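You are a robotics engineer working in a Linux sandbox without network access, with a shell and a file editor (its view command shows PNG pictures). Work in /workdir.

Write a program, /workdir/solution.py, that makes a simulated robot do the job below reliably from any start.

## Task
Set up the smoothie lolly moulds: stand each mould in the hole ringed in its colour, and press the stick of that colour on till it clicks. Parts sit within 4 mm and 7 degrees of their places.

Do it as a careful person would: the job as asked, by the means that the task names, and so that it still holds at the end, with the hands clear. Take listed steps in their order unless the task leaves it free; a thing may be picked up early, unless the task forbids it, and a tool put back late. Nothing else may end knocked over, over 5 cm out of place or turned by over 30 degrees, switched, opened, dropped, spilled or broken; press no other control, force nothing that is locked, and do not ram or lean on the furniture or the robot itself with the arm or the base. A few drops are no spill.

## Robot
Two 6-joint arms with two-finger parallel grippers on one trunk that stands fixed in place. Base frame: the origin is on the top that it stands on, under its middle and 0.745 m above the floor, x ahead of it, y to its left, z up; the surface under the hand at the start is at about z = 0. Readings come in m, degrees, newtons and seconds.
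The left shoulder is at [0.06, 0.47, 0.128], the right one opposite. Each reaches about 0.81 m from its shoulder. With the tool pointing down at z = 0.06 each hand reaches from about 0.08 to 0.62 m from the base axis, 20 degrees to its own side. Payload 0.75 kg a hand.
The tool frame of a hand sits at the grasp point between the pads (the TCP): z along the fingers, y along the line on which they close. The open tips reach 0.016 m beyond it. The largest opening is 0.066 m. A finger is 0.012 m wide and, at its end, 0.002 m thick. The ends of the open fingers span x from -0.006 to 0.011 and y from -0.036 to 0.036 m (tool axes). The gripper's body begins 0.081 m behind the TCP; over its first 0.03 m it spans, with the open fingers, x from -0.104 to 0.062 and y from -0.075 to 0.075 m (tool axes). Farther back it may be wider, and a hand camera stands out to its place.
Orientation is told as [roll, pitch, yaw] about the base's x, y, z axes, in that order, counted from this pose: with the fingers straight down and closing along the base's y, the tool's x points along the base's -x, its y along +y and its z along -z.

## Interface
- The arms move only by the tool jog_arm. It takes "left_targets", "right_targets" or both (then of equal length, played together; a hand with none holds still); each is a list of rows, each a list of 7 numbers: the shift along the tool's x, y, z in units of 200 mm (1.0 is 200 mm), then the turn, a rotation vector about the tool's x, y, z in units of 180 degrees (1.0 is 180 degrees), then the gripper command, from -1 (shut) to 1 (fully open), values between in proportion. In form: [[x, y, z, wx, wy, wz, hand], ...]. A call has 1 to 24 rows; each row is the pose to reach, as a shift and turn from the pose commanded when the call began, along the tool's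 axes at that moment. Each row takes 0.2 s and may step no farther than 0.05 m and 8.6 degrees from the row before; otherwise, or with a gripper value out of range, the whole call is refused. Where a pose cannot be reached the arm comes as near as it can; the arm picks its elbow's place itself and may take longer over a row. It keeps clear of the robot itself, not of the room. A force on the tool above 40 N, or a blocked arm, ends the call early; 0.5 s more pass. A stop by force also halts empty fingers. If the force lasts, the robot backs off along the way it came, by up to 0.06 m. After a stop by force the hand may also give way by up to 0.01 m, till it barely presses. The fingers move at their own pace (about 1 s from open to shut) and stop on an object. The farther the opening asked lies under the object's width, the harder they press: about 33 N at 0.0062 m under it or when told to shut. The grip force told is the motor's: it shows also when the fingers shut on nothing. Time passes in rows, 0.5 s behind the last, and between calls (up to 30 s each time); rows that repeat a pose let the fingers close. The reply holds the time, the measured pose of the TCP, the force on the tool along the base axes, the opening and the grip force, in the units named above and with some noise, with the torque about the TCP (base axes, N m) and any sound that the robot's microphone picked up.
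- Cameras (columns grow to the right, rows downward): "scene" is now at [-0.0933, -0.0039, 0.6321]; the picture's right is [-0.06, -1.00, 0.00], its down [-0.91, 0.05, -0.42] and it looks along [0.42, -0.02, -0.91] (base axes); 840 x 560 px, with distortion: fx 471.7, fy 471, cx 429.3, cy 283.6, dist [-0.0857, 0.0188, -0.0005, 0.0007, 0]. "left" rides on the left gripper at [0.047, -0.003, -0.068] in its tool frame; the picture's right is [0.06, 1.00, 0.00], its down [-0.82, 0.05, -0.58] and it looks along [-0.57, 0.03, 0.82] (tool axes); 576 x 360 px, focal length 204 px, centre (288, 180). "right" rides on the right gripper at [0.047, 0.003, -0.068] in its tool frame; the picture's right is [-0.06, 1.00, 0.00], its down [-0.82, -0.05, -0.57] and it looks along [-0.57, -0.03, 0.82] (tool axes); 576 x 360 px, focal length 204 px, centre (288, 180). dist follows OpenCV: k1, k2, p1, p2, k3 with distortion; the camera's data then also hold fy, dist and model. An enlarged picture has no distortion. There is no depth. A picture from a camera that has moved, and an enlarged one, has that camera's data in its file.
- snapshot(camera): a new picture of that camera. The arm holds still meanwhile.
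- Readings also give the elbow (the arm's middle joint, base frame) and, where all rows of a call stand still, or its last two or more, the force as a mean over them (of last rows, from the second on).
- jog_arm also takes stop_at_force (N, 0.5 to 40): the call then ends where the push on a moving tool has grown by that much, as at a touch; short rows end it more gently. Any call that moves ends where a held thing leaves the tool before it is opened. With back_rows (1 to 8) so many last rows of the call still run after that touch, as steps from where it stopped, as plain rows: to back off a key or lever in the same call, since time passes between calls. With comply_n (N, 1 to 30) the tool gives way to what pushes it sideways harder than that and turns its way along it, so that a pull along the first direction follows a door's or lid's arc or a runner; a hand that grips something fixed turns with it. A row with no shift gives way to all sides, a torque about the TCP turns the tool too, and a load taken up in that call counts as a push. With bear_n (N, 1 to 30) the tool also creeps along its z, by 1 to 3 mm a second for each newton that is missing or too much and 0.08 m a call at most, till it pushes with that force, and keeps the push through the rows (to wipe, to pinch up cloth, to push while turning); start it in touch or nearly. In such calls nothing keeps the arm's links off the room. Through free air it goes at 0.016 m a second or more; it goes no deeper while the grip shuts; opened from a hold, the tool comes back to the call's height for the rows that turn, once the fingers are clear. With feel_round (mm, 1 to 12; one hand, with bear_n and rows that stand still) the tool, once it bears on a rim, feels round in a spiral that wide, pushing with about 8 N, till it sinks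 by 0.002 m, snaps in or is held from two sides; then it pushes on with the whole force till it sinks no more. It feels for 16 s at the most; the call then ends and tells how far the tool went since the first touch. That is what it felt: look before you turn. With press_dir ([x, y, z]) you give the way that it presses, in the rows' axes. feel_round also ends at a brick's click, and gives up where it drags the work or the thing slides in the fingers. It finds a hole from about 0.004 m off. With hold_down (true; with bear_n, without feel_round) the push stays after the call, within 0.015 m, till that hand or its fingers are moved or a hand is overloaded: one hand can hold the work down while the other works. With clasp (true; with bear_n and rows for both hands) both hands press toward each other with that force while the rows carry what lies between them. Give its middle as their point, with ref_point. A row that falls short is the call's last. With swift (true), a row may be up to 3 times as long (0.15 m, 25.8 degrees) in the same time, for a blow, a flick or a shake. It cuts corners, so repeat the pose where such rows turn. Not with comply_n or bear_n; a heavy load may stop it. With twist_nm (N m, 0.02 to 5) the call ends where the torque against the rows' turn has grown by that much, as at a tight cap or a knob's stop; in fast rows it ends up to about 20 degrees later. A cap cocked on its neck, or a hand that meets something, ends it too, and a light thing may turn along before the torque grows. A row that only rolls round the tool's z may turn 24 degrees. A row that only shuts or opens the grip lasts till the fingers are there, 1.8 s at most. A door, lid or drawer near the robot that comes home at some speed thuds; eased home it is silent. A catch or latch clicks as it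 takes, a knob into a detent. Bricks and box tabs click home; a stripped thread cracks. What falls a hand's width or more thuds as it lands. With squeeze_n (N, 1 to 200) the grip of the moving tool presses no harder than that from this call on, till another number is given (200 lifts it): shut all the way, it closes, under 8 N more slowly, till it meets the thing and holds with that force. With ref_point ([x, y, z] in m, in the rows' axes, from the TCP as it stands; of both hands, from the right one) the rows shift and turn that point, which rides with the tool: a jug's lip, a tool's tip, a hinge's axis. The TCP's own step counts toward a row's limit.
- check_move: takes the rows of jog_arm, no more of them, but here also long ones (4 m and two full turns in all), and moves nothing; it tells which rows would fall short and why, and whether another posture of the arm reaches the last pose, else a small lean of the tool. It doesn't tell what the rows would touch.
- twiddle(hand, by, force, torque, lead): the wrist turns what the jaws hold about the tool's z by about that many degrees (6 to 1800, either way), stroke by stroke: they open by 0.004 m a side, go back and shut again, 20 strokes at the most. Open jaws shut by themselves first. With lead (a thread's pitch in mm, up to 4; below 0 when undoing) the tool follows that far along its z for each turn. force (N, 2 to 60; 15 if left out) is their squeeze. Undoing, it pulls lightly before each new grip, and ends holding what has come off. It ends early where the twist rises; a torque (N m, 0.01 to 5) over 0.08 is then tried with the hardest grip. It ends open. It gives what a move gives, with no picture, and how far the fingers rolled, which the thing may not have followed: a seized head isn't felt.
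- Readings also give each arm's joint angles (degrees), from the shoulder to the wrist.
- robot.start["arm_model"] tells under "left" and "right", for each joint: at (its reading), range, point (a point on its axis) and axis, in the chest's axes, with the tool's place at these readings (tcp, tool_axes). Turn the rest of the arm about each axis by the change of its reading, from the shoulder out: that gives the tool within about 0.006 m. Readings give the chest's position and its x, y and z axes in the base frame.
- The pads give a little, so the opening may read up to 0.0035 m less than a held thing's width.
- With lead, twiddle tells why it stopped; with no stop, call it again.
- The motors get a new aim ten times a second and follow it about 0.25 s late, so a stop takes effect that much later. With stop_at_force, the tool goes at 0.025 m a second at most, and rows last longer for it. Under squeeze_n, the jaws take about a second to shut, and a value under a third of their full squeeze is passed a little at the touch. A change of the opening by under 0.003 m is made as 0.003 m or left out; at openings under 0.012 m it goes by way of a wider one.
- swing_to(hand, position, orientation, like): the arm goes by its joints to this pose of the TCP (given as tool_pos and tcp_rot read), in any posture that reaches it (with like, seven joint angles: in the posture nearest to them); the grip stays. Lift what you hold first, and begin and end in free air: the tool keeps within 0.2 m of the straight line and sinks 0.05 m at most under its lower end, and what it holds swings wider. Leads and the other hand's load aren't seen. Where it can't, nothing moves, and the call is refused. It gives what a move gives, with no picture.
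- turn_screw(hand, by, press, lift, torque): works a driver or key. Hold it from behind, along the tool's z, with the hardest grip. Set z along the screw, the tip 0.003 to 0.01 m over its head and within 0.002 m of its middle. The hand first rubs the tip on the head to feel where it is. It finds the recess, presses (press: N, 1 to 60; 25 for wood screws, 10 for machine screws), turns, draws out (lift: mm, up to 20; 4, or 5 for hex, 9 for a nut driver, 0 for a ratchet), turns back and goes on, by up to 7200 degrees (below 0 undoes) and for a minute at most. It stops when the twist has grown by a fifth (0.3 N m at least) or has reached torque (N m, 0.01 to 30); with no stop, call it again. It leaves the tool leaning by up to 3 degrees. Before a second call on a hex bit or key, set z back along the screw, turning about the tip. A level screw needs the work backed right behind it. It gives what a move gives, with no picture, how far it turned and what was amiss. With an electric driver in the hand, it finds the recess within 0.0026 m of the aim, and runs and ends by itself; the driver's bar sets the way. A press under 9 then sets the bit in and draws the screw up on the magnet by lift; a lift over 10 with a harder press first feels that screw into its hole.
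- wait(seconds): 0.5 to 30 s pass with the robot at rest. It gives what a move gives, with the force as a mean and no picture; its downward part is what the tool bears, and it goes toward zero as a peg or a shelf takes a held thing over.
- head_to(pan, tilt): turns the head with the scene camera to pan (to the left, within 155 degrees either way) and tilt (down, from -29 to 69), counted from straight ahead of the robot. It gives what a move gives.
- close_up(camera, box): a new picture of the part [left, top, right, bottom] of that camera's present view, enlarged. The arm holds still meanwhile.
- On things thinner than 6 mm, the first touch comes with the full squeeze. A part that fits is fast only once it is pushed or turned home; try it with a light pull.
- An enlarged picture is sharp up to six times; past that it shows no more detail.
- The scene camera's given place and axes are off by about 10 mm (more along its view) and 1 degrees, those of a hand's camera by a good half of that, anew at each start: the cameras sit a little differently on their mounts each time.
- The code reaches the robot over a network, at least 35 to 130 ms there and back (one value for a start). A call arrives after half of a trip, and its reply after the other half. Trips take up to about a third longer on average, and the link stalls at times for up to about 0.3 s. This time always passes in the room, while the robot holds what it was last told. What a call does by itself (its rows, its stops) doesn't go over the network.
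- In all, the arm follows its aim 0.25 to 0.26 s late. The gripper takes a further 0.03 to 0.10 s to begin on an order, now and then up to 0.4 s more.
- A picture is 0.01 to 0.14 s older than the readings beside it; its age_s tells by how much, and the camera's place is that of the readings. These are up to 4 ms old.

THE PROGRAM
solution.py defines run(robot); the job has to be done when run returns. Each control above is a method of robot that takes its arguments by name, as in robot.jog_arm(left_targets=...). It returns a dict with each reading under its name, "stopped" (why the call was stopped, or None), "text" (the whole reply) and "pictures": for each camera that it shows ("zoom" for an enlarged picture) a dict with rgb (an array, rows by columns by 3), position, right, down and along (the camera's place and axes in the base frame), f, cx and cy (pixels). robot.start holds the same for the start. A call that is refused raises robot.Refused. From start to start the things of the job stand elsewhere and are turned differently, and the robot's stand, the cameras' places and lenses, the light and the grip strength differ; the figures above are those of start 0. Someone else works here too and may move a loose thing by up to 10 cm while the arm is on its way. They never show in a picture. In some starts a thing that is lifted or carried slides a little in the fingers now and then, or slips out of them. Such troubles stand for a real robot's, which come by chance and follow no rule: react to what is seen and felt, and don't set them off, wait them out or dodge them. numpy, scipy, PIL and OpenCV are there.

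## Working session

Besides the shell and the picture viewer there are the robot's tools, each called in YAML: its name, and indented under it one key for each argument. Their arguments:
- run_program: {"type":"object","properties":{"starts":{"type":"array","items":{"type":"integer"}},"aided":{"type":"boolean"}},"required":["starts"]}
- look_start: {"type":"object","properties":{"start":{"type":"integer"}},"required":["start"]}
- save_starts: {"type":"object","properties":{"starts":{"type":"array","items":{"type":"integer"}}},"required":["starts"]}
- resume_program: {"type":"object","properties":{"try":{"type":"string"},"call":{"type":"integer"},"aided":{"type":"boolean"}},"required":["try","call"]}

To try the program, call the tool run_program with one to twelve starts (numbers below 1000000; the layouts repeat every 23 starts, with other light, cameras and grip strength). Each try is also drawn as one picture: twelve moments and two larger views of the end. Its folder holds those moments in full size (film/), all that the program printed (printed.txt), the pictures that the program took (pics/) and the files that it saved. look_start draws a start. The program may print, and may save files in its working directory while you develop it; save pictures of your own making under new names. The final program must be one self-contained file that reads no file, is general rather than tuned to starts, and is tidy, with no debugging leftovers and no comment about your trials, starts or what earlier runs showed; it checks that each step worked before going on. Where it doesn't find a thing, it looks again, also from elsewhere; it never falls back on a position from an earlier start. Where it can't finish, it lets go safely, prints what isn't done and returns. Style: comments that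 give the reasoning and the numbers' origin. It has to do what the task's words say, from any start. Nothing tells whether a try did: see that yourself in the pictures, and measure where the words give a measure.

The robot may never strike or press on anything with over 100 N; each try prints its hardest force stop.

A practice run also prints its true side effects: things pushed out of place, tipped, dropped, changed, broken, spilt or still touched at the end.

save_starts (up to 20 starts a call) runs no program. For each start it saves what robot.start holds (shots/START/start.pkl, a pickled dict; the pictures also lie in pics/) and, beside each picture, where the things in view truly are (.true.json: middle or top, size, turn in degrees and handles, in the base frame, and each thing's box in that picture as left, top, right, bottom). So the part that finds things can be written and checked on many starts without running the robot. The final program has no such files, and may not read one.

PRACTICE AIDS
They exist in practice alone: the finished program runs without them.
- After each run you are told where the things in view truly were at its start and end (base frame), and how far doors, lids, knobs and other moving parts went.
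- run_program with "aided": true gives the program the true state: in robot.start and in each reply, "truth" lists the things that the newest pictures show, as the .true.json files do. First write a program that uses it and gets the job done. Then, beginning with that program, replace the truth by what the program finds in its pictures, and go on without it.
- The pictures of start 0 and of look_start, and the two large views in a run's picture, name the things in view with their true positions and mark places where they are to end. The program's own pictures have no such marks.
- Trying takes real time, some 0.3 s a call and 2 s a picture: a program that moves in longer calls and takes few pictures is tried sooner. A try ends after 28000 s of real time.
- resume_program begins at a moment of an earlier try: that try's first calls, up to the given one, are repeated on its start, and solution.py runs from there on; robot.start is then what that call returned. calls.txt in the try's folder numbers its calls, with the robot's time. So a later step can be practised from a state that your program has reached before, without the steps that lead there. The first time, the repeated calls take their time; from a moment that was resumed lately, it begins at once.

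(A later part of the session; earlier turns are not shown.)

```bash
cd /workdir; cat src/e_arm.py src/f_scene.py
```

```text
# --------------------------------------------------------------------------
# Moving an arm whose joints stick and whose readings are off.
# --------------------------------------------------------------------------

POINTING_DOWN = np.diag([-1.0, 1.0, -1.0])
FULL_OPENING = 0.066
SHUT = 0.0


class Setback(Exception):
    """A step did not go as planned; the job goes on from a fresh look."""


def aimed(heading, lean=0.0):
    """A tool that points down, camera behind, leaning its fingers forward along the heading."""
    return yawed(heading) @ turn([0, -math.radians(lean), 0]) @ POINTING_DOWN


def small_motion(values):
    """A pose from three degrees and three millimetres."""
    return frame(turn(np.radians(values[:3])), np.asarray(values[3:]) / 1000)


class Link:
    """The robot, and its newest readings."""

    def __init__(self, robot):
        self.robot, self.reading = robot, robot.start
        self.heard = set()

    def call(self, name, **arguments):
        try:
            reply = getattr(self.robot, name)(**arguments)
        except self.robot.Refused as refusal:
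            raise Setback(f"{name} was refused: {refusal}")
        if "left_tool_pos" in reply:
            self.reading = reply
        self.heard.update(re.findall("[a-z]+", str(reply.get("heard", ""))))
        return reply

    def picture(self, camera, box=None):
        if box is None:
            return View(self.call("snapshot", camera=camera)["pictures"][camera])
        return View(self.call("close_up", camera=camera, box=[int(v) for v in box])["pictures"]["zoom"])


class Arm:
    """One arm. Poses given to it and told by it are true ones, once it is calibrated."""

    def __init__(self, link, side):
        start = link.robot.start
        self.link, self.side = link, side
        self.chain = Chain(start["arm_model"][side], frame(np.array(start["chest axes"]).T, start["chest position"]))
        self.shoulder = self.chain.points[1]
        self.limits = self.chain.limits + [3, -3]
        self.limits[0] = -60, 74  # check_move: beyond -65 and 76 degrees the waist meets the arm's foot
        self.limits[[2, 4], 0] = 26, 12  # a straight elbow or wrist cannot steer
        self.lens = View(start["pictures"][side])
        self.told_mount = inverse(self.told_pose()) @ self.lens.told
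        self.mount = self.told_mount
        self.set_errors(np.zeros(18))
        self.lag = np.zeros(6)  # how far each joint's aim lies beyond the joint
        self.aim_opening = self.opening
        self.calibrated = False
        self.held = self.hold = self.held_width = None  # the part in the fingers, its pose in the tool's frame

    def set_errors(self, errors):
        """Six joint zeros, then how the arm's foot and how its hand sit off their told places."""
        self.errors, self.zeros = errors, errors[:6]
        self.foot = frame(None, self.shoulder) @ small_motion(errors[6:12]) @ frame(None, -self.shoulder)
        self.tip = small_motion(errors[12:])

    def told_pose(self):
        reading = self.link.reading
        rot = Rotation.from_euler("xyz", reading[self.side + "_tcp_rot"], degrees=True).as_matrix()
        return frame(rot @ POINTING_DOWN, reading[self.side + "_tool_pos"])

    @property
    def joints(self):
        """The joint readings, refined by the tool's pose, which is told more finely."""
        told = np.array(self.link.reading[self.side + "_joint angles"])[self.chain.used]
        fine = self.chain.solve(self.told_pose())
        return fine if fine is not None and np.abs(fine - told).max() < 1.0 else told

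    @property
    def opening(self):
        return self.link.reading[self.side + "_width"]

    @property
    def pose(self):
        return self.pose_at(self.joints)

    def pose_at(self, joints):
        return self.foot @ self.chain.pose(joints + self.zeros) @ self.tip

    def solve(self, pose):
        """Joints for a pose, well inside their ranges, elbow and wrist not stretched; or None."""
        joints = self.chain.solve(inverse(self.foot) @ pose @ inverse(self.tip))
        if joints is None:
            return None
        joints = joints - self.zeros
        return joints if (joints > self.limits[:, 0]).all() and (joints < self.limits[:, 1]).all() else None

    def permits(self, path):
        """Whether the robot's own guard against self-collision lets the arm through these postures."""
        base, rows, before = inverse(self.told_pose()), [], np.zeros(3)
        for index in np.unique(np.linspace(0, len(path) - 1, 24).astype(int)):
            step = base @ self.chain.pose(path[index])
            spin = turn_vector(step[:3, :3])
            # Past half a turn, the rotation vector has to go on the way it began.
            before = min((spin, spin - 2 * math.pi * unit(spin)), key=lambda vector: np.linalg.norm(vector - before))
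            rows.append(np.r_[step[:3, 3] / 0.2, before / math.pi, 1].tolist())
        return "fall short" not in self.link.call("check_move", **{self.side + "_targets": rows})["text"]

    def seen_from(self, view, pose):
        """Puts a picture's camera where it is with the hand at that pose, and masks the fingers."""
        view.pose, view.blinds, view.gap = pose @ self.mount, [], (pose, self.opening / 2)
        for body in Fingers(self.opening).bodies:
            pixels = view.project(apply(pose, body))
            view.blinds.append(pixels[hull_of(pixels)])
        return view

    def look(self):
        """A picture from the hand; the thing that it holds is put where the hand is."""
        view = self.seen_from(self.link.picture(self.side), self.pose)
        if self.held:
            self.held.pose = self.pose @ self.hold
        return view

    def find_mount(self, views):
        """The fingers' outline in the hand's pictures shows where the camera sits on the hand."""
        for view in views:
            view.pose, view.blinds = self.told_mount, []
        fingers, fits = Fingers(self.opening), []
        for view in views[:3]:
            tries = [slide_onto(view, fingers, frame(None, (0, 0, z)), (), 0.011) for z in np.linspace(-0.014, 0.014, 8)]
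            start = max(tries, key=lambda attempt: attempt[1])[0]
            fits.append(fit(views, fingers, np.eye(4), (0.5, 0.5, 0.006, 0.006), start=start, reach=0.005))
        best = max(fits, key=lambda found: found.quality)
        if best.good(0.6):
            self.mount = inverse(best.pose) @ self.told_mount
        return best.good(0.6)

    def slack(self, joints):
        """How far each joint's aim must lead before friction lets go, in degrees.

        Four fifths of what slow back-and-forth moves measure, so that corrections
        never overshoot. The shoulder's friction grows with the arm's reach.
        """
        wrist = self.chain.forward(joints)[1][4] - self.shoulder
        return np.array([0.10, 0.1 + 1.3 * math.hypot(wrist[0], wrist[1]), 0.28, 0.08, 0.13, 0.08])

    def jog(self, poses, base, **options):
        """One call: told poses as rows that count from the pose now commanded."""
        grip = float(np.clip(2 * self.aim_opening / FULL_OPENING - 1, -1, 1))
        steps = [inverse(base) @ pose for pose in poses]
        rows = [np.r_[step[:3, 3] / 0.2, turn_vector(step[:3, :3]) / math.pi, grip].tolist() for step in steps]
        return self.link.call("jog_arm", **{self.side + "_targets": rows}, **options)

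    def follow(self, path, tolerance=0.035):
        """Goes through a list of joint postures, leading each moving joint by its friction.

        A tool that ends farther than the tolerance from its aim has met something.
        """
        for first in range(0, len(path), 22):
            start, lead = self.joints, self.lag
            before, aims = start, []
            for joints in path[first:first + 22]:
                change = joints - before
                lead = np.where(np.abs(change) > 0.02, np.sign(change) * self.slack(joints), lead)
                aims.append(joints + lead)
                before = joints
            poses = [self.chain.pose(aim) for aim in aims]
            reply = self.jog(poses + poses[-1:], self.chain.pose(start + self.lag))
            now = self.joints
            slack = self.slack(now)
            pulled = (now - start) * np.sign(lead) > 0.15
            self.lag = np.where(pulled, lead, np.clip(aims[-1] - now, -slack, slack))
            if reply["stopped"]:
                self.lag = np.zeros(6)
                raise Setback(f"the {self.side} arm was stopped: {reply['stopped']}")
            if np.linalg.norm(self.chain.pose(now)[:3, 3] - self.chain.pose(before)[:3, 3]) > tolerance:
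                self.lag = aims[-1] - now
                raise Setback(f"the {self.side} arm fell short of its aim")

    def line(self, start, joints, end, step):
        """Joint postures along a straight line between two poses, or None."""
        shift, spin = end[:3, 3] - start[:3, 3], turn_vector(end[:3, :3] @ start[:3, :3].T)
        count = int(max(np.linalg.norm(shift) / step, math.degrees(np.linalg.norm(spin)) / 5)) + 1
        path = []
        for share in np.arange(1, count + 1) / count:
            after = self.solve(frame(turn(spin * share) @ start[:3, :3], start[:3, 3] + shift * share))
            if after is None or np.abs(after - joints).max() > 30:
                return None
            path.append(after)
            joints = after
        return path

    def glide(self, pose, step, tolerance=0.035):
        path = self.line(self.pose, self.joints, pose, step)
        if path is None:
            raise Setback(f"the {self.side} arm cannot reach that way")
        self.follow(path, tolerance)

    def settle(self, pose, point=(0, 0, 0), level=0.0006, height=0.0015, rounds=5):
        """Creeps up on a pose till the given point of the tool is that near its place."""
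        for _ in range(rounds):
            joints, now = self.joints, self.pose
            miss = apply(pose, point) - apply(now, point)
            spin = turn_vector(pose[:3, :3] @ now[:3, :3].T)
            if math.hypot(miss[0], miss[1]) < level and abs(miss[2]) < height and np.linalg.norm(spin) < 0.02:
                break
            _, points, axes = self.chain.forward(joints)
            weights = 1 / np.r_[level, level, height, 0.015, 0.015, 0.015]
            jacobian = np.r_[np.cross(axes, apply(now, point) - points).T, axes.T] * math.radians(1) * weights[:, None]
            wanted = np.r_[miss, spin] * weights
            # A joint that has to turn back through its friction lands less surely, so it is
            # left out of a small correction if the others can make up for it.
            step = np.linalg.solve(jacobian.T @ jacobian + 0.05 * np.eye(6), jacobian.T @ wanted)
            cost = 0.3 + 8 * np.abs(np.sign(step) * self.slack(joints) - self.lag) ** 2 / (0.05 + step ** 2)
            if np.linalg.norm(miss) < 0.005:
                step = np.linalg.solve(jacobian.T @ jacobian + np.diag(cost), jacobian.T @ wanted)
            step[np.abs(step) < 0.03] = 0
            count = int(max(np.linalg.norm(miss) / 0.015, np.abs(step).max() / 3)) + 1
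            self.follow([joints + step * (i + 1) / count for i in range(count)])
        return apply(pose, point) - apply(self.pose, point)

    def grip(self, opening, rows=3, **options):
        self.aim_opening = opening
        return self.jog([np.eye(4)] * rows, np.eye(4), **options)

    def has_lost(self):
        """Whether the fingers have closed so far that they hold nothing any more."""
        return self.opening < 0.4 * self.held_width

    def bear(self, force, rows=8, **options):
        """Pushes straight down with that force. The push stays after the call."""
        down = self.told_pose()[:3, :3].T @ -UP
        self.jog([np.eye(4)] * rows, np.eye(4), bear_n=force, press_dir=down.tolist(), **options)

    def ease_off(self):
        """Takes a push back to the least there is, which leaves each joint leading by its friction."""
        self.bear(1, 12)
        lower = self.chain.solve(shifted(self.told_pose(), -0.002 * UP))
        self.lag = np.zeros(6) if lower is None else np.clip((lower - self.joints) / 0.1, -1, 1) * self.slack(lower)

    def calibrate(self, sightings):
        """Fits the errors to (joints, true camera pose, information about it, its centre) sightings.

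        Priors: joint zeros 3 degrees (the readings are off by 2 to 6), the foot as
        much as the scene camera that fixed the world's frame, the hand very little.
        """
        spread = np.r_[[3.0] * 6, [0.7] * 3, [8.0] * 3, [0.4] * 3, [1.0] * 3]

        def misses(errors):
            self.set_errors(errors)
            parts = [errors / spread]
            for joints, camera, weight, centre in sightings:
                off = self.pose_at(joints) @ self.mount @ inverse(camera)
                parts.append(weight @ np.r_[turn_vector(off[:3, :3]), apply(off, centre) - centre])
            return np.concatenate(parts)

        result = least_squares(misses, self.errors, loss="soft_l1", f_scale=2.0, x_scale=spread)
        return np.abs(misses(result.x)[18:]).reshape(-1, 6).max(axis=1)


# --------------------------------------------------------------------------
# Where everything is, from the camera on the head.
# --------------------------------------------------------------------------

def heading_of(pose, axis=0):
    return math.degrees(math.atan2(pose[1, axis], pose[0, axis]))


def tilt_of(pose):
    return angle_between(pose[:3, 2], UP)


def find_stand(view):
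    """The stand's rough pose and each colour's hole: six rings on a 2 x 3 grid, seen from above."""
    cell = 0.003
    xs, ys = np.arange(0.0, 0.6, cell), np.arange(-0.45, 0.45, cell)
    plane = np.stack(np.meshgrid(xs, ys, [STAND_TOP], indexing="ij"), -1)[:, :, 0]
    pixels = view.project(plane)
    radius = np.hypot(*np.mgrid[-11:12, -11:12]) * cell
    band, outside = (radius > 0.019) & (radius < 0.0245), (radius > 0.028) & (radius < 0.033)
    inside = radius < 0.014
    kernel = band / band.sum() - outside / outside.sum() - 0.3 * inside / inside.sum()
    rings = np.array([cv2.filter2D(view.sample(colour, pixels) * view.shows(plane), -1, kernel) for colour in COLOURS])
    rings = np.array([cv2.dilate(ring, np.ones((3, 3))) for ring in rings])
    grid = np.array([(i / 2, j, 0) for i in (-1, 1) for j in (-1, 0, 1)]) * HOLE_PITCH
    strongest, best = rings.max(axis=0), (-1.0, 0, (0, 0))
    for yaw in range(-90, 90, 3):
        steps = np.rint(grid @ yawed(yaw).T / cell).astype(int)
        total = sum(np.roll(strongest, -step[:2], (0, 1)) for step in steps)
        best = max(best, (total.max(), yaw, np.unravel_index(total.argmax(), total.shape)))
    _, yaw, (row, column) = best
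    steps = np.rint(grid @ yawed(yaw).T / cell).astype(int) + [row, column, 0]
    votes = rings[:, steps[:, 0] % len(xs), steps[:, 1] % len(ys)]
    colours, holes = linear_sum_assignment(-votes)
    if votes[colours, holes].min() < 0.02:
        return None
    return Stand(frame(yawed(yaw), plane[row, column]), {COLOURS[c]: grid[h] for c, h in zip(colours, holes)})


def patches_of(view, colour, count=14):
    """The middles of the part-sized patches that have more of a colour than their surroundings."""
    strength = view.map(colour)
    blobs = cv2.GaussianBlur(strength, (0, 0), 8) - cv2.GaussianBlur(strength, (0, 0), 20)
    rows, columns = np.nonzero((blobs >= cv2.dilate(blobs, np.ones((21, 21)))) & (blobs > 0.03))
    return np.c_[columns, rows][np.argsort(-blobs[rows, columns])[:count]]


def levelling(stand_pose, camera):
    """The least move of the camera that makes the stand level at its true height."""
    tip = frame(None, camera) @ frame(swing(stand_pose[:3, 2], UP)) @ frame(None, -camera)
    ray = (tip @ stand_pose)[:3, 3] - camera
    return frame(None, ray * (STAND_TOP - (tip @ stand_pose)[2, 3]) / ray[2]) @ tip


class Scene:
    """The things' poses, in a base frame that is levelled on the stand."""

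    def __init__(self, link, arms):
        self.link = link
        self.correction = np.eye(4)  # from the scene camera's told pose to its true one
        self.stand = self.board = self.leaflet = self.rack = None
        self.sockets = []  # where sticks hung in the rack
        self.moulds = {colour: Mould(colour) for colour in COLOURS}
        self.sticks = {colour: Stick(colour) for colour in COLOURS}
        # The head's mast leans back from its foot at the origin; each arm stands on a plate and a turret.
        self.robot_parts = [Post(frame(turn([0, -0.15, 0])), 0.04, 0.7), Post(np.eye(4), 0.06, 0.07)]
        self.feet = [arm.shoulder * [1, 1, 0] for arm in arms]
        for foot in self.feet:
            self.robot_parts += [Post(frame(None, foot), 0.115, 0.025), Post(frame(None, foot), 0.075, 0.16)]

    def parts(self):
        return [part for part in [*self.moulds.values(), *self.sticks.values()] if part.pose is not None]

    def solids(self, but=()):
        things = [self.stand, self.board, self.leaflet, self.rack] + self.parts()
        return [thing for thing in things if thing is not None and thing not in but]

    def screens(self, thing):
        """What can hide a thing. The board never does, and the leaflet's face is flat."""
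        return self.solids((thing, self.board))

    def picture(self, around=None, radius=0.09):
        """A picture from the head, enlarged round a point if one is given."""
        box = None
        if around is not None:
            middle = self.whole.project(np.asarray(around))
            half = radius * self.whole.focal[0] / np.linalg.norm(around - self.whole.pose[:3, 3]) * np.array([1.5, 1.0])
            size = np.array([self.whole.width, self.whole.height])
            half = np.minimum(half, size / 2 - 1)
            middle = np.clip(middle, half + 1, size - half - 1)
            box = np.r_[middle - half, middle + half]
        view = self.link.picture("scene", box)
        view.pose = view.told @ self.correction
        if box is None:
            self.whole = view
        return view

    def level_on_stand(self, stand):
        """The rings give the camera's true tilt and height, which its mount leaves in doubt."""
        view = self.picture(stand.pose[:3, 3], 0.10)
        start = slide_onto(view, stand, stand.pose, (), 0.012)[0]
        found = fit([view], stand, stand.pose, (3, 5, 0.02, 0.03), start=start, reach=0.008)
        if not found.good(0.5, 200):
            return False
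        move = levelling(found.pose, view.pose[:3, 3])
        self.correction = inverse(view.told) @ move @ view.pose
        self.whole.pose = self.whole.told @ self.correction
        stand.pose = move @ found.pose
        self.stand = stand
        return True

    def find_sheets(self, view):
        """The board that the stand is on, and the leaflet that leans back behind it."""
        under = frame(self.stand.pose[:3, :3], self.stand.pose[:3, 3] * [1, 1, 0])
        lean = turn([0, math.radians(LEAFLET_LEAN), 0])
        searches = (("board", board_at, [frame(None, (x, y, 0)) for x in (-0.03, 0.03) for y in (-0.12, -0.06, 0, 0.06, 0.12)]),
                    ("leaflet", leaflet_at, [frame(lean, (x, y, 0)) for x in (0.18, 0.22) for y in np.arange(-0.2, 0.21, 0.04)]))
        for name, make, offsets in searches:
            sheet, hiding = make(None), self.solids((self.board, self.leaflet))
            slid = sorted((slide_onto(view, sheet, under @ offset, hiding, 0.028) for offset in offsets), key=lambda s: -s[1])
            fits = [fit([view], sheet, self.dropped_to(view, pose, 0.0), (0.2, 4, 0.02, 0.0005), hiding, reach=0.02)
                    for pose, _ in slid[:3]]
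            best = max(fits, key=lambda found: found.count)
            if best.good(0.3, 40):
                setattr(self, name, make(best.pose))
            elif getattr(self, name) is None:
                # Unseen, it is taken to fill all the room that was searched for it.
                sheet = make(under @ offsets[0] @ frame(None, (0, -offsets[0][1, 3], 0)))
                sheet.bounds[:, 1] += offsets[0][1, 3], offsets[-1][1, 3]
                setattr(self, name, sheet)

    @staticmethod
    def dropped_to(view, pose, height):
        """The pose moved along its line of sight to that height."""
        camera = view.pose[:3, 3]
        return frame(pose[:3, :3], camera + (pose[:3, 3] - camera) * (height - camera[2]) / (pose[2, 3] - camera[2]))

    def over(self, block, point, margin=0.0):
        """Whether a point is above a level block's top, grown by the margin."""
        local = apply(inverse(block.pose), point)[:2]
        return (local > block.bounds[0, :2] - margin).all() and (local < block.bounds[1, :2] + margin).all()

    def can_rest(self, part, pose, ground, doubt=0.0):
        """Whether there is something at that height to bear the part, if its place is known to the doubt."""
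        point = apply(pose, part.middle)
        upright = tilt_of(pose) < 30
        if upright and part.kind == "stick":
            if ground == RACK_TOP:
                return self.over(self.board, point, doubt) and not self.over(self.stand, point, 0.01 - doubt)
            return ground > RACK_TOP and self.over(self.stand, point, doubt)
        if ground == 0.0:
            return not self.over(self.board, point, -doubt) and room(point[None], [self.leaflet])[0] > 0.005 - doubt
        if ground == BOARD_TOP:
            blocks = [block for block in (self.rack, self.stand) if block is not None]
            return self.over(self.board, point, doubt) and not any(self.over(b, point, -doubt) for b in blocks)
        if ground == STAND_FLOOR:
            return upright and self.over(self.stand, point, doubt)
        block = {STAND_TOP: self.stand, RACK_TOP: self.rack}.get(ground)
        return block is not None and self.over(block, point, doubt)

    def free_ground(self, part, size):
        """Points on the board or the table with that much level room round them, where either arm may work."""
        others = self.solids((part, self.board)) + self.robot_parts
        for x, y in itertools.product(np.arange(-0.15, 0.151, 0.03), np.arange(-0.12, 0.561, 0.04)):
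            point = apply(self.stand.pose, [x, y, -0.03])
            on_board = self.over(self.board, point, -size)
            if (room(point[None], others, 0.1)[0] > size + 0.025 and (on_board or not self.over(self.board, point, size))
                    and min(np.linalg.norm(point - foot) for foot in self.feet) > 0.26):
                yield np.r_[point[:2], on_board * BOARD_TOP]

    def explain(self, view, part, pixel):
        """Fits of a part, in each way that it can rest, to the patch of its colour at that pixel; best first."""
        grounds = (0.0, BOARD_TOP, STAND_FLOOR, STAND_TOP, RACK_TOP, STAND_FLOOR + MOULD_LENGTH - PLUG_DEPTH / 2)
        screens, fits = self.screens(part), []
        for (tilt, height), ground in itertools.product(part.rests, grounds):
            guesses = []
            for heading in range(0, 360, 30) if tilt else (heading_of(self.stand.pose),):
                rot = yawed(heading) @ turn([0, math.radians(tilt), 0])
                anchor = rot @ part.middle * (0.8 if tilt else 0.3)
                pose = frame(rot, view.point_at(pixel, ground + height + anchor[2]) - anchor)
                if not self.can_rest(part, pose, ground, 0.02):
                    break
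                slid, contrast = slide_onto(view, part, pose, screens, 0.025)
                guesses.append((contrast, self.dropped_to(view, slid, pose[2, 3])))
            for contrast, pose in sorted(guesses, key=lambda guess: -guess[0])[:2]:
                if contrast > 0.05:
                    found = fit([view], part, pose, (1.0, 20.0, 0.008, 0.001), screens, reach=0.008)
                    if found.good(0.35, 14) and self.can_rest(part, found.pose, ground, 0.001):
                        fits.append((self.merit(view, part, found), found))
        return sorted(fits, key=lambda entry: -entry[0])

    def merit(self, view, part, found):
        """Outline that fits counts for a pose, outline that does not and a wrong colour within against it."""
        edges = visible_edges(view, part, found.pose, self.screens(part))
        pixels = np.vstack([view.project(edge.points) for edge in edges] or [np.zeros((1, 2))])
        inward = np.vstack([pixels + (pixels.mean(axis=0) - pixels) * share for share in (0.25, 0.5, 0.75)])
        return found.count / view.scale(found.pose) * found.quality ** 2 * view.sample(part.colour, inward).mean()

    def locate(self, part):
        """Finds a part anew: the whole picture suggests places, and enlarged pictures decide."""
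        whole, part.pose = self.whole, None
        taken = [other for other in self.parts() if other.colour == part.colour]
        places = []
        for pixel in patches_of(whole, part.colour):
            if not any(np.linalg.norm(whole.project(other.pose[:3, 3]) - pixel) < 10 for other in taken):
                places += self.explain(whole, part, pixel)[:1]
        best = (0.0, None)
        for _, rough in sorted(places, key=lambda entry: -entry[0])[:3]:
            middle = apply(rough.pose, part.middle * 0.5)
            view = self.picture(middle)
            best = max([best] + self.explain(view, part, view.project(middle))[:1], key=lambda entry: entry[0])
            if best[1] and best[1].good(0.75, 60):
                break
        if best[1] and best[1].good(0.5, 40):
            part.pose = best[1].pose
        return part.pose is not None

    def find_rack(self):
        """The rack reaches a little beyond the sticks that hang in it."""
        points = [stick.pose[:3, 3] for stick in self.sticks.values()
                  if stick.pose is not None and tilt_of(stick.pose) < 20 and not self.over(self.stand, stick.pose[:3, 3])]
        if self.rack is None and len(points) >= 4:
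            self.sockets, local = points, apply(inverse(self.board.pose), np.array(points))
            self.rack = Block(self.board.pose, np.r_[local.min(axis=0)[:2] - RACK_MARGIN, 0],
                              np.r_[local.max(axis=0)[:2] + RACK_MARGIN, RACK_TOP])

    def survey(self):
        """With the hands out of the way: finds what is not known yet or no longer where it was."""
        view = self.picture()
        if self.stand is None:
            stand = find_stand(view)
            if stand is None or not self.level_on_stand(stand):
                raise Setback("the stand was not found")
            self.find_sheets(view)
        for parts in (self.sticks, self.moulds):
            # A mould is hidden under a stick that has clicked on, and goes where that goes.
            doubtful = [part for part in parts.values() if part.kind == "stick" or not self.sticks[part.colour].clicked]
            doubtful = [part for part in doubtful if not self.confirm(part)]
            # A second pass helps parts that are half hidden by one that was found after them.
            for _ in range(2):
                doubtful = [part for part in doubtful if not self.locate(part)]
            self.find_rack()

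    def confirm(self, part):
        """Whether a part is still where it was last seen; if not, its pose is forgotten."""
        if part.pose is not None:
            view, screens = self.picture(part.pose[:3, 3]), self.screens(part)
            found = fit([view], part, part.pose, (2.0, 5.0, 0.003, 0.001), screens, reach=0.004)
            dbg("confirm", part, found)
            # One picture from so far says little about height, so that is kept.
            part.pose = self.dropped_to(view, found.pose, part.pose[2, 3]) if found.good(0.55, 30) else None
        return part.pose is not None
```

```bash
cd /workdir; cat src/g_plan.py
```

```text
# --------------------------------------------------------------------------
# Choosing grasps and routes that reach, and that touch nothing.
# --------------------------------------------------------------------------

PAD = np.array([0.0026, 0.0, 0.0])  # the middle of the pads lies beside the TCP
TAKING_GAP, LEAVING_GAP = 0.018, 0.010  # how much wider than a part the fingers open
PICK_RISE = 0.07  # high enough for a look at the part, and to draw a stick's blade from its socket


def raised(pose, height):
    return shifted(pose, UP * height)


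def hand_spheres(opening):
    """The hand as spheres (x, y, z, radius) in the tool's frame, from the robot's description.

    The radii are the room that is asked for: little at the fingers, more at the body.
    """
    spheres = []
    for back in np.linspace(0, 0.096, 17):
        xs = max(-0.004 - 0.36 * back, -0.03), 0.009 + 0.2 * back
        ys = opening / 2, opening / 2 + 0.002 + 0.42 * back
        spheres += [(x, side * y, 0.0163 - back, 0.002) for x in (xs[0], sum(xs) / 2, xs[1]) for y in ys for side in (-1, 1)]
    boxes = (((-0.038, -0.078, -0.115), (0.038, 0.078, -0.081), 0.007),  # the fingers' rail
             ((-0.108, -0.035, -0.160), (-0.040, 0.035, -0.085), 0.007),  # the bracket on its back
             ((0.038, -0.014, -0.105), (0.062, 0.014, -0.059), 0.005))  # the camera
    for low, high, radius in boxes:
        axes = [np.linspace(a, b, int((b - a) / 0.019) + 2) for a, b in zip(low, high)]
        spheres += [point + (radius,) for point in itertools.product(*axes) if np.isin(point, low + high).any()]
    return np.array(spheres + [(0, 0, z, 0.045) for z in (-0.14, -0.17, -0.2)])


class Planner:
    """Plans for one arm among the things of the scene."""

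    def __init__(self, arm, scene):
        self.arm, self.scene = arm, scene
        self.hands = {}

    def clearance(self, joints, opening, but=(), load=None):
        """The least room round the hand, the forearm and a load (its points in the tool's frame), up to 0.03."""
        opening = round(opening, 3)
        if opening not in self.hands:
            self.hands[opening] = hand_spheres(opening)
        hand = self.hands[opening] if load is None else np.vstack([self.hands[opening], np.c_[load, np.zeros(len(load))]])
        pose, points, _ = self.arm.chain.forward(joints + self.arm.zeros)
        forearm = apply(self.arm.foot, np.linspace(points[4], points[2], 8))
        centres = np.vstack([apply(self.arm.foot @ pose @ self.arm.tip, hand[:, :3]), forearm])
        radii = np.r_[hand[:, 3], [0.045] * len(forearm)]
        distance = room(centres, self.scene.solids(but) + self.scene.robot_parts, 0.03 + radii)
        return min((np.minimum(distance, centres[:, 2]) - radii).min(), 0.03)

    def strain(self, joints):
        """What a posture costs: a stretched elbow or wrist aims poorly, and a joint near its end has no reserve."""
        reserve = np.minimum(joints - self.arm.limits[:, 0], self.arm.limits[:, 1] - joints)
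        return (np.maximum(1 - reserve / [5, 15, 30, 15, 25, 20], 0) ** 2).sum() * 2.5

    def near_foot(self, joints):
        """Here the robot keeps more room to itself than its shape suggests, so it has to be asked."""
        points = apply(self.arm.chain.pose(joints), [[0, 0, 0], [0, 0, -0.1]]) - self.arm.shoulder
        return points[0, 2] < 0.1 and np.hypot(points[:, 0], points[:, 1]).min() < 0.225

    def column(self, pose, rise, opening, but):
        """The cost of going straight down to a pose from that far above it; infinite if it cannot be done."""
        postures = [self.arm.solve(raised(pose, height)) for height in np.linspace(rise, 0, 4)]
        if any(joints is None for joints in postures) or np.abs(np.diff(postures, axis=0)).max() > 25:
            return math.inf
        least = 0.03
        for joints in postures[::-1]:
            least = min(least, self.clearance(joints, opening, but))
            if least < 0:
                return math.inf
        if self.near_foot(postures[-1]):
            nearer = self.arm.solve(shifted(pose, 0.006 * unit(self.arm.shoulder * [1, 1, 0] - pose[:3, 3]) - 0.003 * UP))
            if nearer is None or not self.arm.permits([*np.linspace(self.arm.joints, postures[0], 19)[1:], *postures, nearer]):
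                return math.inf
        return max(map(self.strain, postures)) + 3 * (max(0.008 - least, 0) / 0.008) ** 2

    def route(self, goal):
        """Joint postures from here to the goal that keep 15 mm from everything, by way of higher poses if need be."""
        arm, start = self.arm, self.arm.joints
        load = None if arm.held is None else apply(arm.hold, np.vstack(arm.held.pieces)[::4])

        def room_at(joints):
            return self.clearance(joints, max(arm.opening, arm.aim_opening), (arm.held,), load)

        def detours(joints):
            pose = arm.pose_at(joints)
            inward = unit((arm.shoulder - pose[:3, 3]) * [1, 1, 0])
            options = [arm.solve(shifted(pose, UP * rise + inward * pull))
                       for rise in (0, 0.03, 0.06, 0.1, 0.15) for pull in (0, 0.06, 0.14) if rise or pull]
            return [joints] + [option for option in options if option is not None and abs(option[5] - joints[5]) < 90]

        def leg(a, b):
            far = np.linalg.norm(arm.pose_at(a)[:3, 3] - arm.pose_at(b)[:3, 3])
            count = int(max(far / 0.022, np.abs(b - a).max() / 4, np.abs(b - a)[[0, 3, 5]].sum() / 7)) + 1
            return [] if a is b else list(np.linspace(a, b, count + 1)[1:])

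        def free(a, b):
            if (id(a), id(b)) not in checked:
                checked[id(a), id(b)] = all(room_at(joints) >= wanted(joints) for joints in leg(a, b)[::-1])
            return checked[id(a), id(b)]

        def wanted(joints):
            """Near its two ends the route may be as tight as they are."""
            place = arm.pose_at(joints)[:3, 3]
            return min([0.015] + [tight - 0.002 + 0.1 * np.linalg.norm(place - end) for end, tight in ends])

        ends, checked = [(arm.pose_at(joints)[:3, 3], room_at(joints)) for joints in (start, goal)], {}
        pairs = itertools.product(detours(start), detours(goal))
        for a, b in sorted(pairs, key=lambda p: sum(np.linalg.norm(d) for d in (p[0] - start, p[1] - p[0], goal - p[1]))):
            if free(start, a) and free(b, goal) and free(a, b):
                path = leg(start, a) + leg(a, b) + leg(b, goal)
                if not any(map(self.near_foot, path)) or arm.permits(path):
                    return path
        raise Setback(f"the {arm.side} arm finds no free route")

    def travel(self, pose):
        goal = self.arm.solve(pose)
        if goal is None:
            raise Setback(f"the {self.arm.side} arm cannot reach that far")
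        self.arm.follow(self.route(goal))

    def best_pose(self, poses, rise, opening, but):
        """Of (extra cost, pose) pairs, the cheapest to go down to, with its whole cost."""
        best = (math.inf, None)
        for extra, pose in sorted(poses, key=lambda entry: entry[0]):
            if extra >= best[0]:
                break
            best = min(best, (extra + self.column(pose, rise, opening, but), pose), key=lambda entry: entry[0])
        return best

    def twist(self, pose):
        """A small cost for a hand that is turned far from the line of its arm."""
        joints = self.arm.solve(pose)
        return math.inf if joints is None else (joints[5] / 120) ** 2 + (joints[3] / 60) ** 2 + self.strain(joints) / 2

    def view_poses(self, count):
        """Poses, as different as can be, from which the hand's camera sees all the rings."""
        arm, stand = self.arm, self.scene.stand
        holes = apply(stand.pose, np.array(list(stand.holes.values())))
        steps = np.linspace(-0.18, 0.18, 7)
        options = []
        for heading, lean, x, y, z in itertools.product(range(0, 360, 40), (0, 25), steps, steps, (0.2, 0.26)):
            pose = frame(aimed(heading, lean), stand.pose[:3, 3] * [1, 1, 0] + [x, y, z])
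            arm.lens.pose = pose @ arm.mount
            spots = arm.lens.project(holes) / [arm.lens.width, arm.lens.height]
            # The fingers cover the picture's lower part; from over 0.3 m the rings are too thin.
            if (spots > 0.15).all() and (spots < (0.85, 0.62)).all() and np.linalg.norm(arm.lens.pose[:3, 3] - stand.pose[:3, 3]) < 0.31:
                joints = arm.solve(pose)
                if joints is not None and self.strain(joints) < 1 and abs(joints[5]) < 130:
                    options.append(joints)
        chosen, weights = [], np.array([2, 1.5, 1.5, 1.5, 1.5, 0.5])
        while options and len(chosen) < count:
            gaps = [min(np.linalg.norm((joints - other) * weights) for other in chosen) if chosen
                    else -np.linalg.norm(joints[3:] - arm.joints[3:]) for joints in options]
            joints = options.pop(int(np.argmax(gaps)))
            if self.clearance(joints, FULL_OPENING) > 0.028:
                chosen.append(joints)
        return chosen[:1] + sorted(chosen[1:], key=lambda joints: joints[5])


class Grasp:
    """A family of holds on a part for one arm. Its cost is a lower bound until it has been checked."""

    def __init__(self, planner, part, width, family):
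        self.planner, self.part, self.width = planner, part, width
        self.unchecked = [(extra + planner.twist(pose), pose) for extra, pose in family]
        self.cost, self.pose = min(self.unchecked, key=lambda entry: entry[0])

    def check(self):
        """Picks the family's best pose that the hand can go down to, and gives its cost."""
        if self.unchecked:
            self.cost, self.pose = self.planner.best_pose(self.unchecked, PICK_RISE, self.width + TAKING_GAP, (self.part,))
            self.unchecked = None
        return self.cost


def grasp_families(part):
    """Ways to take a part: its width there, and (cost, tool pose) pairs that hold it alike but for its spin."""

    def pose(along, heading, lean, back=0.0):
        rot = aimed(heading, lean)
        return frame(rot, apply(part.pose, [0, 0, along]) - rot @ (PAD + [0, 0, back]))

    best, width = part.grips[0]
    if tilt_of(part.pose) > 45:
        # Leaning towards the part's lower end shares the quarter turn between taking and
        # setting down. The part is taken with the very tips, to spare the table.
        towards = heading_of(part.pose, 2) + 180
        return [(width, [(float(along != best), pose(along, towards + flip, lean * sign, 0.005 + (along < -0.02) * 0.004))])
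                for along, width in part.grips for lean in (35, 45, 25, 55, 12, 0, -15, -30)
                for flip, sign in ((0, 1), (180, -1))]
    leans = (0, 12, 24, 36)
    if part.kind == "mould":
        return [(width, [((lean / 25) ** 2, pose(best, heading, lean)) for heading in range(0, 360, 15)]) for lean in leans]
    broad = heading_of(part.pose) + 90
    return [(2 * half, [((lean / 25) ** 2 + narrow, pose(best, broad + spin + flip, lean)) for flip in (0, 180)])
            for narrow, spin, half in zip((0, 3), (0, 90), HANDLE_HALF) for lean in leans]


def grasps(planners, part):
    """The grasps that are within an arm's reach, the most promising first."""
    found = [Grasp(planner, part, width, family) for width, family in grasp_families(part) for planner in planners]
    return sorted((grasp for grasp in found if grasp.cost < math.inf), key=lambda grasp: grasp.cost)


class Goal:
    """A place for a part: its pose there, how far above that it is free, and what it goes into."""

    def __init__(self, part, pose, rise, into=None):
        self.part, self.pose, self.rise, self.into = part, pose, rise, into
        self.costs = {}

    def distance(self, pose):
        """How far off the place is; one where the part would lie counts as farther."""
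        return np.linalg.norm(self.pose[:3, 3] - pose[:3, 3]) + 0.2 * (tilt_of(self.pose) > 45)

    def is_free(self, scene):
        """Whether no other part is in the way down to it."""
        points = apply(self.pose, np.vstack(self.part.pieces)[::4] * [0.9, 0.9, 1])
        points = np.vstack([points + UP * height for height in np.arange(0, self.rise, 0.01)])
        return room(points, [part for part in scene.parts() if part not in (self.part, self.into)]).min() > 0

    def release(self, planner, width, hold):
        """The cost and the tool's pose for the best of the spins that leave the part looking the same."""
        spins = range(0, 360, 360 if tilt_of(self.pose) > 45 else 15 if self.part.kind == "mould" else 180)
        poses = [self.pose @ frame(yawed(spin)) @ inverse(hold) for spin in spins]
        return planner.best_pose([(planner.twist(pose), pose) for pose in poses], self.rise, width + LEAVING_GAP, (self.part,))

    def best_carry(self, options, bound=math.inf):
        """The cost of the cheapest carry to this place and its grasp, if that is under the bound."""
        best = None
        for grasp in options:
            if grasp.cost < bound:
                # Setting down depends on the hold alone, not on where the part was taken.
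                hold = inverse(grasp.pose) @ self.part.pose
                key = grasp.planner, grasp.width, *np.round(np.r_[hold[:3, 2] * 30, hold[:3, 3] * 500])
                if key not in self.costs:
                    self.costs[key] = self.release(grasp.planner, grasp.width, hold)[0]
                if grasp.cost + self.costs[key] < bound and grasp.check() + self.costs[key] < bound:
                    bound, best = grasp.cost + self.costs[key], grasp
        return bound if best else math.inf, best


def seat(scene, part):
    """Where a part belongs: a mould on the stand's floor, a stick on its mould, facing the front."""
    stand, mould = scene.stand, scene.moulds[part.colour]
    mouth = raised(stand.pose @ frame(None, stand.holes[part.colour]), STAND_FLOOR + MOULD_LENGTH - STAND_TOP)
    if part.kind == "mould":
        return Goal(part, mouth, STAND_TOP - STAND_FLOOR + 0.012, stand)
    if mould.pose is not None and not part.clicked:
        mouth = frame(mouth[:3, :3], mould.pose[:3, 3])
    return Goal(part, mouth, BLADE_DEPTH + 0.012, mould)


def spare_goals(scene, part):
    """Places where a part can wait for a new grasp: free sockets for a stick, free ground for a mould."""
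    if part.kind == "stick":
        goals = [Goal(part, frame(scene.stand.pose[:3, :3] @ yawed(yaw), socket), BLADE_DEPTH + 0.012)
                 for yaw in (0, 90, 30, -30, 60, -60) for socket in scene.sockets]
    else:
        (_, standing), (tilt, lying) = part.rests
        goals = [Goal(part, frame(None, point + UP * standing), 0.03) for point in scene.free_ground(part, 0.02)]
        if tilt_of(part.pose) > 45:
            level = yawed(-heading_of(part.pose, 2)) @ part.pose[:3, :3]
            level = swing(level[:, 2], turn([0, math.radians(tilt), 0])[:, 2]) @ level
            for point, heading in itertools.product(list(scene.free_ground(part, 0.05))[::2], range(0, 360, 45)):
                rot = yawed(heading) @ level
                goals.append(Goal(part, frame(rot, point + UP * lying - rot @ part.middle * [1, 1, 0]), 0.03))
    return [goal for goal in goals if part.kind == "mould" or goal.is_free(scene)]
```

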